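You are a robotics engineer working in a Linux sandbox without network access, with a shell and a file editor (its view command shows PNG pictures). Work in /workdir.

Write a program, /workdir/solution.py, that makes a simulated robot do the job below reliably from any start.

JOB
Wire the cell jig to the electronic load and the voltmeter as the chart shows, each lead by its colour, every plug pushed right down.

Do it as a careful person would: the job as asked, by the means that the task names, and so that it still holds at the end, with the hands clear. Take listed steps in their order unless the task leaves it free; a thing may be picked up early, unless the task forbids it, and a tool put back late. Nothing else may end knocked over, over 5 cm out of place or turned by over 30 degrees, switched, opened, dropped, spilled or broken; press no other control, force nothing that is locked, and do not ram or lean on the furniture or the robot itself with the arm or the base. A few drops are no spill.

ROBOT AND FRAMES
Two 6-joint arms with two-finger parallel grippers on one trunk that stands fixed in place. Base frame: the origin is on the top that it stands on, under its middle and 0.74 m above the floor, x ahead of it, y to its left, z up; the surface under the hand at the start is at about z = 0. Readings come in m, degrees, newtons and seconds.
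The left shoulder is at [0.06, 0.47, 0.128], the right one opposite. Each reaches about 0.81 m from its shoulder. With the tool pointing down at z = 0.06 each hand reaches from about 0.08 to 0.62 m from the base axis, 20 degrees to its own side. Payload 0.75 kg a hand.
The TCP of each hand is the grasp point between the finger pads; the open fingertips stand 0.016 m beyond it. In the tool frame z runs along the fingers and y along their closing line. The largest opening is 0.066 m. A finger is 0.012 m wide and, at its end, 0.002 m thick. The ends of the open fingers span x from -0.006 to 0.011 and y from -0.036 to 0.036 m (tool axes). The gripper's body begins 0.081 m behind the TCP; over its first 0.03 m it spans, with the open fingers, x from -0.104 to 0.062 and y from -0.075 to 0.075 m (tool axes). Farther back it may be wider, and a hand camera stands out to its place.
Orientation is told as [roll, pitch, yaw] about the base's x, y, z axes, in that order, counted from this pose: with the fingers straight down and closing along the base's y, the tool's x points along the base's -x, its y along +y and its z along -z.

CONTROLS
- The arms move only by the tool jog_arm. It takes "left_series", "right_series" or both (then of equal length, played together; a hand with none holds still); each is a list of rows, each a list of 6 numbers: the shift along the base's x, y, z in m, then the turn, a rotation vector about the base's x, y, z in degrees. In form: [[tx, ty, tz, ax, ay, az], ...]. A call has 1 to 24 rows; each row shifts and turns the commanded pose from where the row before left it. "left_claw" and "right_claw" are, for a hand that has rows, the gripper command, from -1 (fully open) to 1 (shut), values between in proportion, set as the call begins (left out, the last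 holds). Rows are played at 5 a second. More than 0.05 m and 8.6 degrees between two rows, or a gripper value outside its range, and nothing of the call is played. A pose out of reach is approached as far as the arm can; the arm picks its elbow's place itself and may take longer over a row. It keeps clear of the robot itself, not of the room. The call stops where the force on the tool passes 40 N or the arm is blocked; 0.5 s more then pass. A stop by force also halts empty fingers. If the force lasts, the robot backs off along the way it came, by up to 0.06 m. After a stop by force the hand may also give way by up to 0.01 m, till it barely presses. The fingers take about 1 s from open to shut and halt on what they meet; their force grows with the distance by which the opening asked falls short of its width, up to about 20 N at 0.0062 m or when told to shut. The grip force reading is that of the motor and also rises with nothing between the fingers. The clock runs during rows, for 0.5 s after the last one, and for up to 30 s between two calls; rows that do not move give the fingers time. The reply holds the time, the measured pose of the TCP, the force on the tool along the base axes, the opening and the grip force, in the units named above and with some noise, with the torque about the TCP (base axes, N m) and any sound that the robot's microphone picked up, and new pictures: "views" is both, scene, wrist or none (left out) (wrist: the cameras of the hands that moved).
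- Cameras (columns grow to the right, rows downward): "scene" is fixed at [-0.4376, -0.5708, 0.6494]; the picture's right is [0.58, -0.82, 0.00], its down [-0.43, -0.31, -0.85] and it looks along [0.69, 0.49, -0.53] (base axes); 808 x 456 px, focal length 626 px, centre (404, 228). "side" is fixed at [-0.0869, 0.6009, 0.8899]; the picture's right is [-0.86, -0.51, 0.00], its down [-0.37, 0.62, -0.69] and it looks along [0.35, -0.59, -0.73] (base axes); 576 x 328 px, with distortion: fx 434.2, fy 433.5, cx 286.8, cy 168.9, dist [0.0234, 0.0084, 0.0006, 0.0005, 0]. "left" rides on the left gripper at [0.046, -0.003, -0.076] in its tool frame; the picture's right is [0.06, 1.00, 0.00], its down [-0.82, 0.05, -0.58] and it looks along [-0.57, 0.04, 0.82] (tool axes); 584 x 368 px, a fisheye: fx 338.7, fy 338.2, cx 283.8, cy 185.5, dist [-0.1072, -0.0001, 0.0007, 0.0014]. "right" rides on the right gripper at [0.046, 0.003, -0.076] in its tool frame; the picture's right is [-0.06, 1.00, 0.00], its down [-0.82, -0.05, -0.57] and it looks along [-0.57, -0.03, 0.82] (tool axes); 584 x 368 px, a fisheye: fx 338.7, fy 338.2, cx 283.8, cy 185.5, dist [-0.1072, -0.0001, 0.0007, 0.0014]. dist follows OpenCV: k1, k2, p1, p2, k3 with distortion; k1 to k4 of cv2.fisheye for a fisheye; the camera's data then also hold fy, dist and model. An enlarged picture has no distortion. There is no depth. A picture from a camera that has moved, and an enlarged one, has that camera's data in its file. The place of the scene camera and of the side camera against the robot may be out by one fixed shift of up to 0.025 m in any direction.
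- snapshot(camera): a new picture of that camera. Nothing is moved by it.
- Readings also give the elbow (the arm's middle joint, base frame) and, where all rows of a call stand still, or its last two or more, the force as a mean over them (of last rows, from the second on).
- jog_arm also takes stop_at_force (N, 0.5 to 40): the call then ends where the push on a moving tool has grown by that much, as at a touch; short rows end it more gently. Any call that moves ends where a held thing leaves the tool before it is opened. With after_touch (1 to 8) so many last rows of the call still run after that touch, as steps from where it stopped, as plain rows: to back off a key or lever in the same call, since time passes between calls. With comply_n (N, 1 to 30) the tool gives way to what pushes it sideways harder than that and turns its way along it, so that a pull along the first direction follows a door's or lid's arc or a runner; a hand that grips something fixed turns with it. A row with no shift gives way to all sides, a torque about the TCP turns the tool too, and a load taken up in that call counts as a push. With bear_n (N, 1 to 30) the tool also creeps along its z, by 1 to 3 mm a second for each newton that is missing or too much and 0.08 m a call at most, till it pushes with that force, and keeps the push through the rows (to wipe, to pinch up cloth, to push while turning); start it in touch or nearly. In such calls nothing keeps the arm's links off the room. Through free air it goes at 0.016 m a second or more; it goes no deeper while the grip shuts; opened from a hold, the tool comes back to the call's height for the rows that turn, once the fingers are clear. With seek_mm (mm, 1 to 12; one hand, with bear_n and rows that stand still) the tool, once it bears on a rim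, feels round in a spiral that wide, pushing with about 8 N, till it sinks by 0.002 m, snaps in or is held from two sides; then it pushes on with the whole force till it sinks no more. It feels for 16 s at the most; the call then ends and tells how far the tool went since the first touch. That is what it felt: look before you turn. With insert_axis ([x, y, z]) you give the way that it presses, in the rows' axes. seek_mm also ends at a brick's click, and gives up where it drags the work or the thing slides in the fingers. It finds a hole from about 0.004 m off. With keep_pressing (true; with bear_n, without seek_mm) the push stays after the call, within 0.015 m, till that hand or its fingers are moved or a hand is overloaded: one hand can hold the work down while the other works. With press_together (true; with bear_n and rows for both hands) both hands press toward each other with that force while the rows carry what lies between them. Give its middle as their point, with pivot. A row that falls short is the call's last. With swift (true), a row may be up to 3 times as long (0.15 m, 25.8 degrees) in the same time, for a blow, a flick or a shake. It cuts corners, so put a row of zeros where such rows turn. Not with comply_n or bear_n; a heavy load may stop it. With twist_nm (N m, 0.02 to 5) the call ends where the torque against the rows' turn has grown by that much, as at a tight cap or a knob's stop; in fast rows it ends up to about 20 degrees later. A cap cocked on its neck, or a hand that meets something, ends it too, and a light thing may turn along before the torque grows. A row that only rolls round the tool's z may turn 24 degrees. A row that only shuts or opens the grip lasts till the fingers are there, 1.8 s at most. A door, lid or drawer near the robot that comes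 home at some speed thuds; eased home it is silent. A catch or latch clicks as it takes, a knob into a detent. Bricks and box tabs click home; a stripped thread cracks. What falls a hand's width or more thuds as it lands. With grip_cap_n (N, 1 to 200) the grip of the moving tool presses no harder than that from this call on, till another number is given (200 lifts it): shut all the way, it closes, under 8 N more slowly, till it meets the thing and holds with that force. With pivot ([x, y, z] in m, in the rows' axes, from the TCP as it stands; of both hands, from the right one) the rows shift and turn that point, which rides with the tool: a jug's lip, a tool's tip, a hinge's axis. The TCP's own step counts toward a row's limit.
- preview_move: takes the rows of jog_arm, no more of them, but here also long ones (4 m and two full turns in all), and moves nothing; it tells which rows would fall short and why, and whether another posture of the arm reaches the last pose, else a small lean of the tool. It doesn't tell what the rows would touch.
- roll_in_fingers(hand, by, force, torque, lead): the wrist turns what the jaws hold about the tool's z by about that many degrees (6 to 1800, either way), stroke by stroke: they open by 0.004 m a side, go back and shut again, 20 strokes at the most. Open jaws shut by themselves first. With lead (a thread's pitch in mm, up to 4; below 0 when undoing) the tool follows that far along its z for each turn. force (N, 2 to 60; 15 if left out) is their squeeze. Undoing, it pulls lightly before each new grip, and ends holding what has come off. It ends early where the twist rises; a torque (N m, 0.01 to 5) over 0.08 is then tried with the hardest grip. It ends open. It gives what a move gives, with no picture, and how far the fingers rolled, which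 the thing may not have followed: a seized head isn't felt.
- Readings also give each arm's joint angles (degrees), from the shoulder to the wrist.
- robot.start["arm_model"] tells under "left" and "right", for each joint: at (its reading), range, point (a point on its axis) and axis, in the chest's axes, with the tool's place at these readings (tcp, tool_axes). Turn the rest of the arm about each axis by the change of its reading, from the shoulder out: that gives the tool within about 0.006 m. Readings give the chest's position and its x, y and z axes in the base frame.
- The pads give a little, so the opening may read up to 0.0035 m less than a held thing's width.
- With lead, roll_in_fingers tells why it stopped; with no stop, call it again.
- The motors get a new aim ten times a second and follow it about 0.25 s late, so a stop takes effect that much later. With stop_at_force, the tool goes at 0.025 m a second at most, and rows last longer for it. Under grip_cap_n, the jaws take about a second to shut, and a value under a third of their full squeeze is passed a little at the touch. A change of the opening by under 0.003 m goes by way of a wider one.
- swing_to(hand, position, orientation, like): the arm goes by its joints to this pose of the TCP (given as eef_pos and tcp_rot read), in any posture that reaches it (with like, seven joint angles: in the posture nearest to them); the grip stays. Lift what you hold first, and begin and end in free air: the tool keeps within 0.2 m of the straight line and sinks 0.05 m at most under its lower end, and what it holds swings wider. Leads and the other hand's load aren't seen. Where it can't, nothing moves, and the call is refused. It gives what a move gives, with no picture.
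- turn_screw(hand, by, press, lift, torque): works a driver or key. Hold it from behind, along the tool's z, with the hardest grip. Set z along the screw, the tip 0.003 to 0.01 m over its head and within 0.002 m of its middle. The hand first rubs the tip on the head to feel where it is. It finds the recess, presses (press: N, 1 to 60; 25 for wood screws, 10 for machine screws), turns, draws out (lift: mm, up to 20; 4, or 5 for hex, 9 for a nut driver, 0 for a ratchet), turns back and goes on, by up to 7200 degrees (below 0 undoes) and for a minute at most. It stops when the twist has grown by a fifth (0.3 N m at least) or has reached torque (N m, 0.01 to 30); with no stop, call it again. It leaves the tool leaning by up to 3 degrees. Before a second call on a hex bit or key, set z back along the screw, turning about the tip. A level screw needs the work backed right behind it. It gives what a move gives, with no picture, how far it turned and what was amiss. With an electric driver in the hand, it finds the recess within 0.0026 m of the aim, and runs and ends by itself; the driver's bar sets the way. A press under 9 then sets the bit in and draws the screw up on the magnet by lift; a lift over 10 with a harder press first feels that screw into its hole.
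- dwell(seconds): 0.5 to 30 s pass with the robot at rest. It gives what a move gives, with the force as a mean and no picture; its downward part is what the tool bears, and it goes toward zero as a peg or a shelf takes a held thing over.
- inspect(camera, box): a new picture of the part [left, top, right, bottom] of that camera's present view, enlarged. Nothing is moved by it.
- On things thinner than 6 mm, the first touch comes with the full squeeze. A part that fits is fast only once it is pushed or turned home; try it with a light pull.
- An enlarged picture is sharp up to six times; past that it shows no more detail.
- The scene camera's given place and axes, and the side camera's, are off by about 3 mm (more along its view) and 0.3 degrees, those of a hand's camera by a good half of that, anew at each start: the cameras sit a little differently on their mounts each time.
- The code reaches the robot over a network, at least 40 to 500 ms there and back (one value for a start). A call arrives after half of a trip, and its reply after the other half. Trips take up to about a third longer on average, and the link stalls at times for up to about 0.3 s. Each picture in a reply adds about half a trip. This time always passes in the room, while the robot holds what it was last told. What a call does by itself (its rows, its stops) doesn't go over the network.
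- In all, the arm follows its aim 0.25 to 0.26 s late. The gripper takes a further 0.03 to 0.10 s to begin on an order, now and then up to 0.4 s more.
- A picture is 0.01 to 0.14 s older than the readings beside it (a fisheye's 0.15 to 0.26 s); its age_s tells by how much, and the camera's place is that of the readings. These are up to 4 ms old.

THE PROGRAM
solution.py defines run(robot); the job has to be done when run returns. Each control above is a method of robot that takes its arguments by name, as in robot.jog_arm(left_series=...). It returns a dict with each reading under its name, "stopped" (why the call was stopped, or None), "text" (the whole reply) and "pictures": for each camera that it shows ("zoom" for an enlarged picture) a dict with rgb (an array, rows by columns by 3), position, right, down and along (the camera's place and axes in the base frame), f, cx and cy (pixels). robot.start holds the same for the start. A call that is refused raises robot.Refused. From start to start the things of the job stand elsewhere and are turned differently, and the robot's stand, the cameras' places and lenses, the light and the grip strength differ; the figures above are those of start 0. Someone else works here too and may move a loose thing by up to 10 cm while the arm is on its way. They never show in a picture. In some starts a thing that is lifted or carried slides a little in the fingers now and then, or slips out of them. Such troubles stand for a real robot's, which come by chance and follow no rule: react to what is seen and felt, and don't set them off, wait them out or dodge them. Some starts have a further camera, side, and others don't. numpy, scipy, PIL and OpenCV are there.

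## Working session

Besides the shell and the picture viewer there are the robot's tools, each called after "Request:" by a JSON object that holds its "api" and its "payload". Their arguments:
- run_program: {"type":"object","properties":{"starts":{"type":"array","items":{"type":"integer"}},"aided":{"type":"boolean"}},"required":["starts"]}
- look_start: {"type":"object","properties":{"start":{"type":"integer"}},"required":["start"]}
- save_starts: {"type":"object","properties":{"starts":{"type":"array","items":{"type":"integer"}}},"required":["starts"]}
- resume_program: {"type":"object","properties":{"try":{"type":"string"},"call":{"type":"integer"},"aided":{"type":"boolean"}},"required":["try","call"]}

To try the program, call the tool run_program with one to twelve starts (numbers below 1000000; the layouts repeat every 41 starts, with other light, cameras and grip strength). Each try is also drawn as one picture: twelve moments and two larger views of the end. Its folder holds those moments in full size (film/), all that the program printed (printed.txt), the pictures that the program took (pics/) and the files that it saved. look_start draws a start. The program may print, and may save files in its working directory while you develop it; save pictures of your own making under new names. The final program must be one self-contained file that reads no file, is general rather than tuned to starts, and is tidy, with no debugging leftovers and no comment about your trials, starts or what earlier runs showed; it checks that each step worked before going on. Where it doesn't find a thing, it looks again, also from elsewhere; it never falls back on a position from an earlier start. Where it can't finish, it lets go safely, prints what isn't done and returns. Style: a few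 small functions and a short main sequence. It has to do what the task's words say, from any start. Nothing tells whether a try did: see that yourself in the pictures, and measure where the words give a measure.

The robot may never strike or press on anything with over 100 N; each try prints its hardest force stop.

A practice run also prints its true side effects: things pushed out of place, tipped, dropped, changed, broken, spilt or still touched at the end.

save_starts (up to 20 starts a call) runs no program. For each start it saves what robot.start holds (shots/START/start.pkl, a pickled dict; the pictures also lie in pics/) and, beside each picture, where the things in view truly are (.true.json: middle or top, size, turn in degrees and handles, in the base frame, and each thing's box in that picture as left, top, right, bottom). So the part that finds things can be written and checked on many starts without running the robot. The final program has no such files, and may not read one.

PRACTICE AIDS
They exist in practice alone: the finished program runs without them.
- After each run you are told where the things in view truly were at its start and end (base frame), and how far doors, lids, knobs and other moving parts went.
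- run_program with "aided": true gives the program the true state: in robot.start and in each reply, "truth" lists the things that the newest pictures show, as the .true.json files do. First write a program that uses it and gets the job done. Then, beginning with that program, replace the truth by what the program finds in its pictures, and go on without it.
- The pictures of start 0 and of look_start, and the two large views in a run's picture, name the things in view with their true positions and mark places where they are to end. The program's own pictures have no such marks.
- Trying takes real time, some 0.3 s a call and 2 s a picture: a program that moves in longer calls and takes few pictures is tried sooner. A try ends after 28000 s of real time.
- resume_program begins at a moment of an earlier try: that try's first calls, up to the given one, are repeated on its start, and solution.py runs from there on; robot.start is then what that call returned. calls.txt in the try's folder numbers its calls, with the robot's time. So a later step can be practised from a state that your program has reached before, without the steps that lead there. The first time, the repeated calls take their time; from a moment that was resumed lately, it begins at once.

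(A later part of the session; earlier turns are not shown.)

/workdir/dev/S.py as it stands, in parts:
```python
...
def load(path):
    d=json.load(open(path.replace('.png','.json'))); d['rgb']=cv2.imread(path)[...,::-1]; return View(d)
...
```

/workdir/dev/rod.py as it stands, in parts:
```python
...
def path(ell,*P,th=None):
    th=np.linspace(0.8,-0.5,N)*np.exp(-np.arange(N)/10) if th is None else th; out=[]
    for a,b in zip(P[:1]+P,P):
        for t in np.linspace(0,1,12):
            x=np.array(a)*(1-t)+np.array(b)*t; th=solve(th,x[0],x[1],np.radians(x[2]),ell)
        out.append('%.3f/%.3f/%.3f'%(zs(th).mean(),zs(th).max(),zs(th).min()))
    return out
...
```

View /workdir/dev/out/sheet.png

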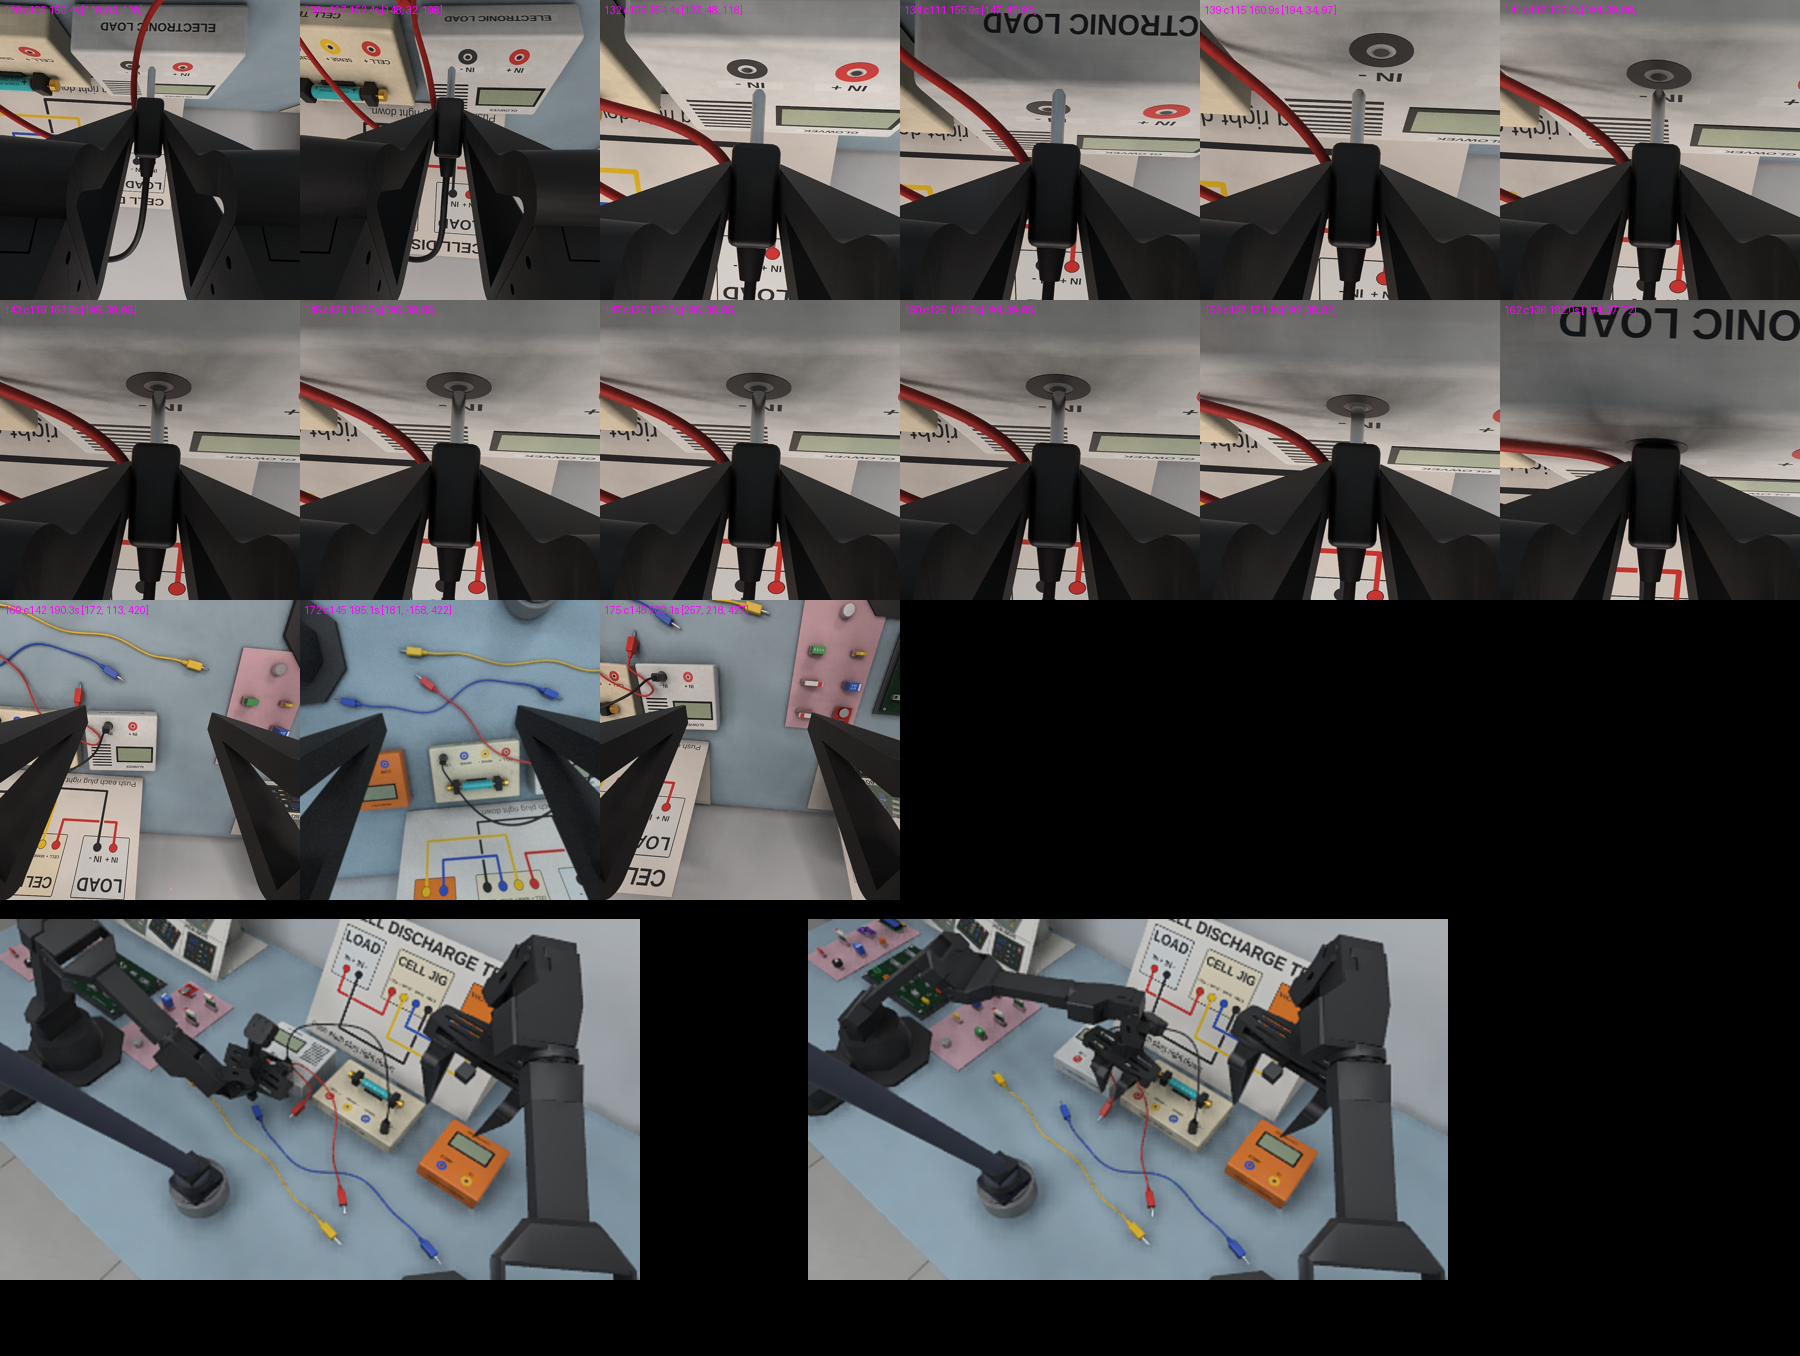

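```bash
cd /workdir && python - <<'EOF'
import json,glob,os,numpy as np
from PIL import Image, ImageDraw
rows=[]
for run in ('056_start13333','056_start13338','056_start13357'):
    fs=sorted(glob.glob(f'runs/{run}/pics/*_zoom.json'),key=lambda f:int(os.path.basename(f).split('_')[0]))
    ds=[json.load(open(f)) for f in fs]
    groups=[[]]
    for f,d in zip(fs,ds):
        if d['position'][2]>0.35:
            if groups[-1]: groups.append([])
        else: groups[-1].append((f,d))
    for g in groups:
        low=sum(d['along'][2]>-0.3 and d['position'][2]<0.1 for f,d in g)
        if len(g)>2 and low<3:
            rows.append((run,g[-3:])); print(run,[os.path.basename(f)[:3] for f,d in g])
S=200
im=Image.new('RGB',(S*9+20,S*((len(rows)+2)//3)))
for i,(run,g) in enumerate(rows):
    for j,(f,d) in enumerate(g):
        x=Image.open(f[:-5]+'.png').convert('RGB'); x.thumbnail((S,S)); x=x.point(lambda v:min(255,int(255*(v/255)**0.7)))
        ImageDraw.Draw(x).text((4,4),run[-5:]+' '+os.path.basename(f)[:3],fill=(255,0,255))
        im.paste(x,((i%3)*(3*S+10)+j*S,(i//3)*S))
im.save('dev/out/sheet.png')
EOF
cmp solution.py dev/final_056.py && echo same; grep -n -i "open(\|start [0-9]\|trial\|earlier run\|debug\|truth" solution.py; sed -n 1,16p solution.py
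```

```text
056_start13333 ['011', '013', '017']
056_start13333 ['034', '036', '039', '043', '046']
056_start13333 ['079', '082', '085', '087', '091', '094']
056_start13333 ['117', '119', '122', '124']
056_start13333 ['143', '145', '148', '150']
056_start13333 ['538', '540', '543', '546', '549', '551']
056_start13333 ['565', '567', '571', '573', '576', '578']
056_start13338 ['012', '014', '018']
056_start13338 ['036', '038', '042', '044', '048', '051']
056_start13357 ['011', '015', '017']
056_start13357 ['210', '213', '216', '218', '220', '223', '226']
same
"""Wire the cell jig to the electronic load and the voltmeter with four banana leads.

A lying plug is taken with the hand leaning back, so that a quarter turn stands it upright.
The hand camera then measures plug and socket ring together and steers the pin into the hole.
"""
import itertools
from collections import Counter
from contextlib import suppress
from dataclasses import dataclass
from typing import NamedTuple

import cv2
import numpy as np
from scipy import ndimage
from scipy.spatial.transform import Rotation
```

View /workdir/dev/out/sheet.png

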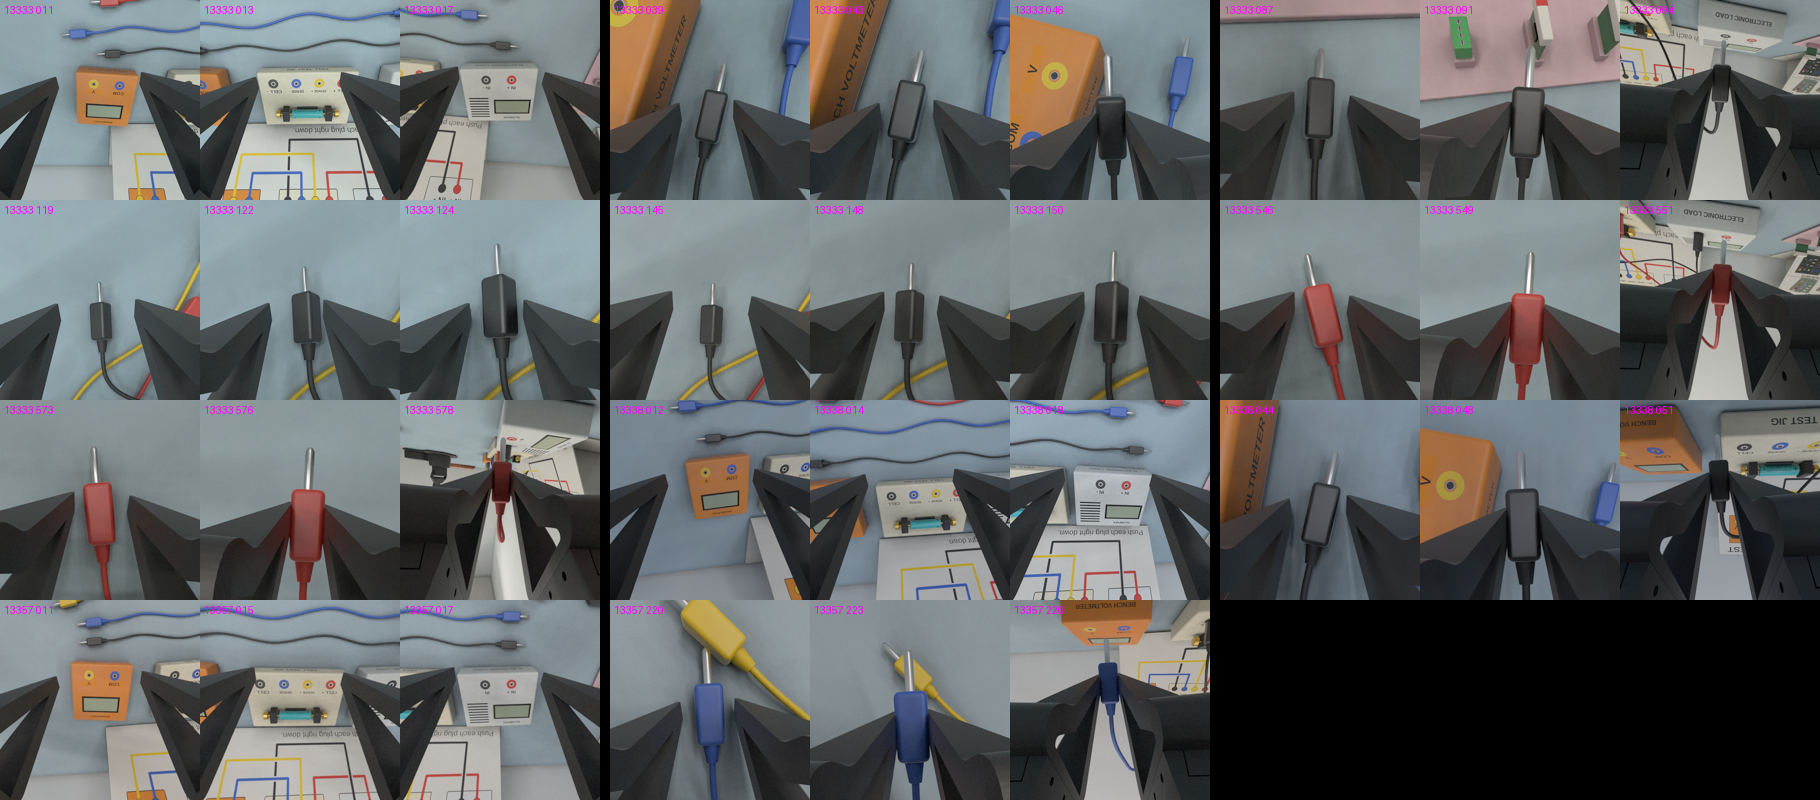

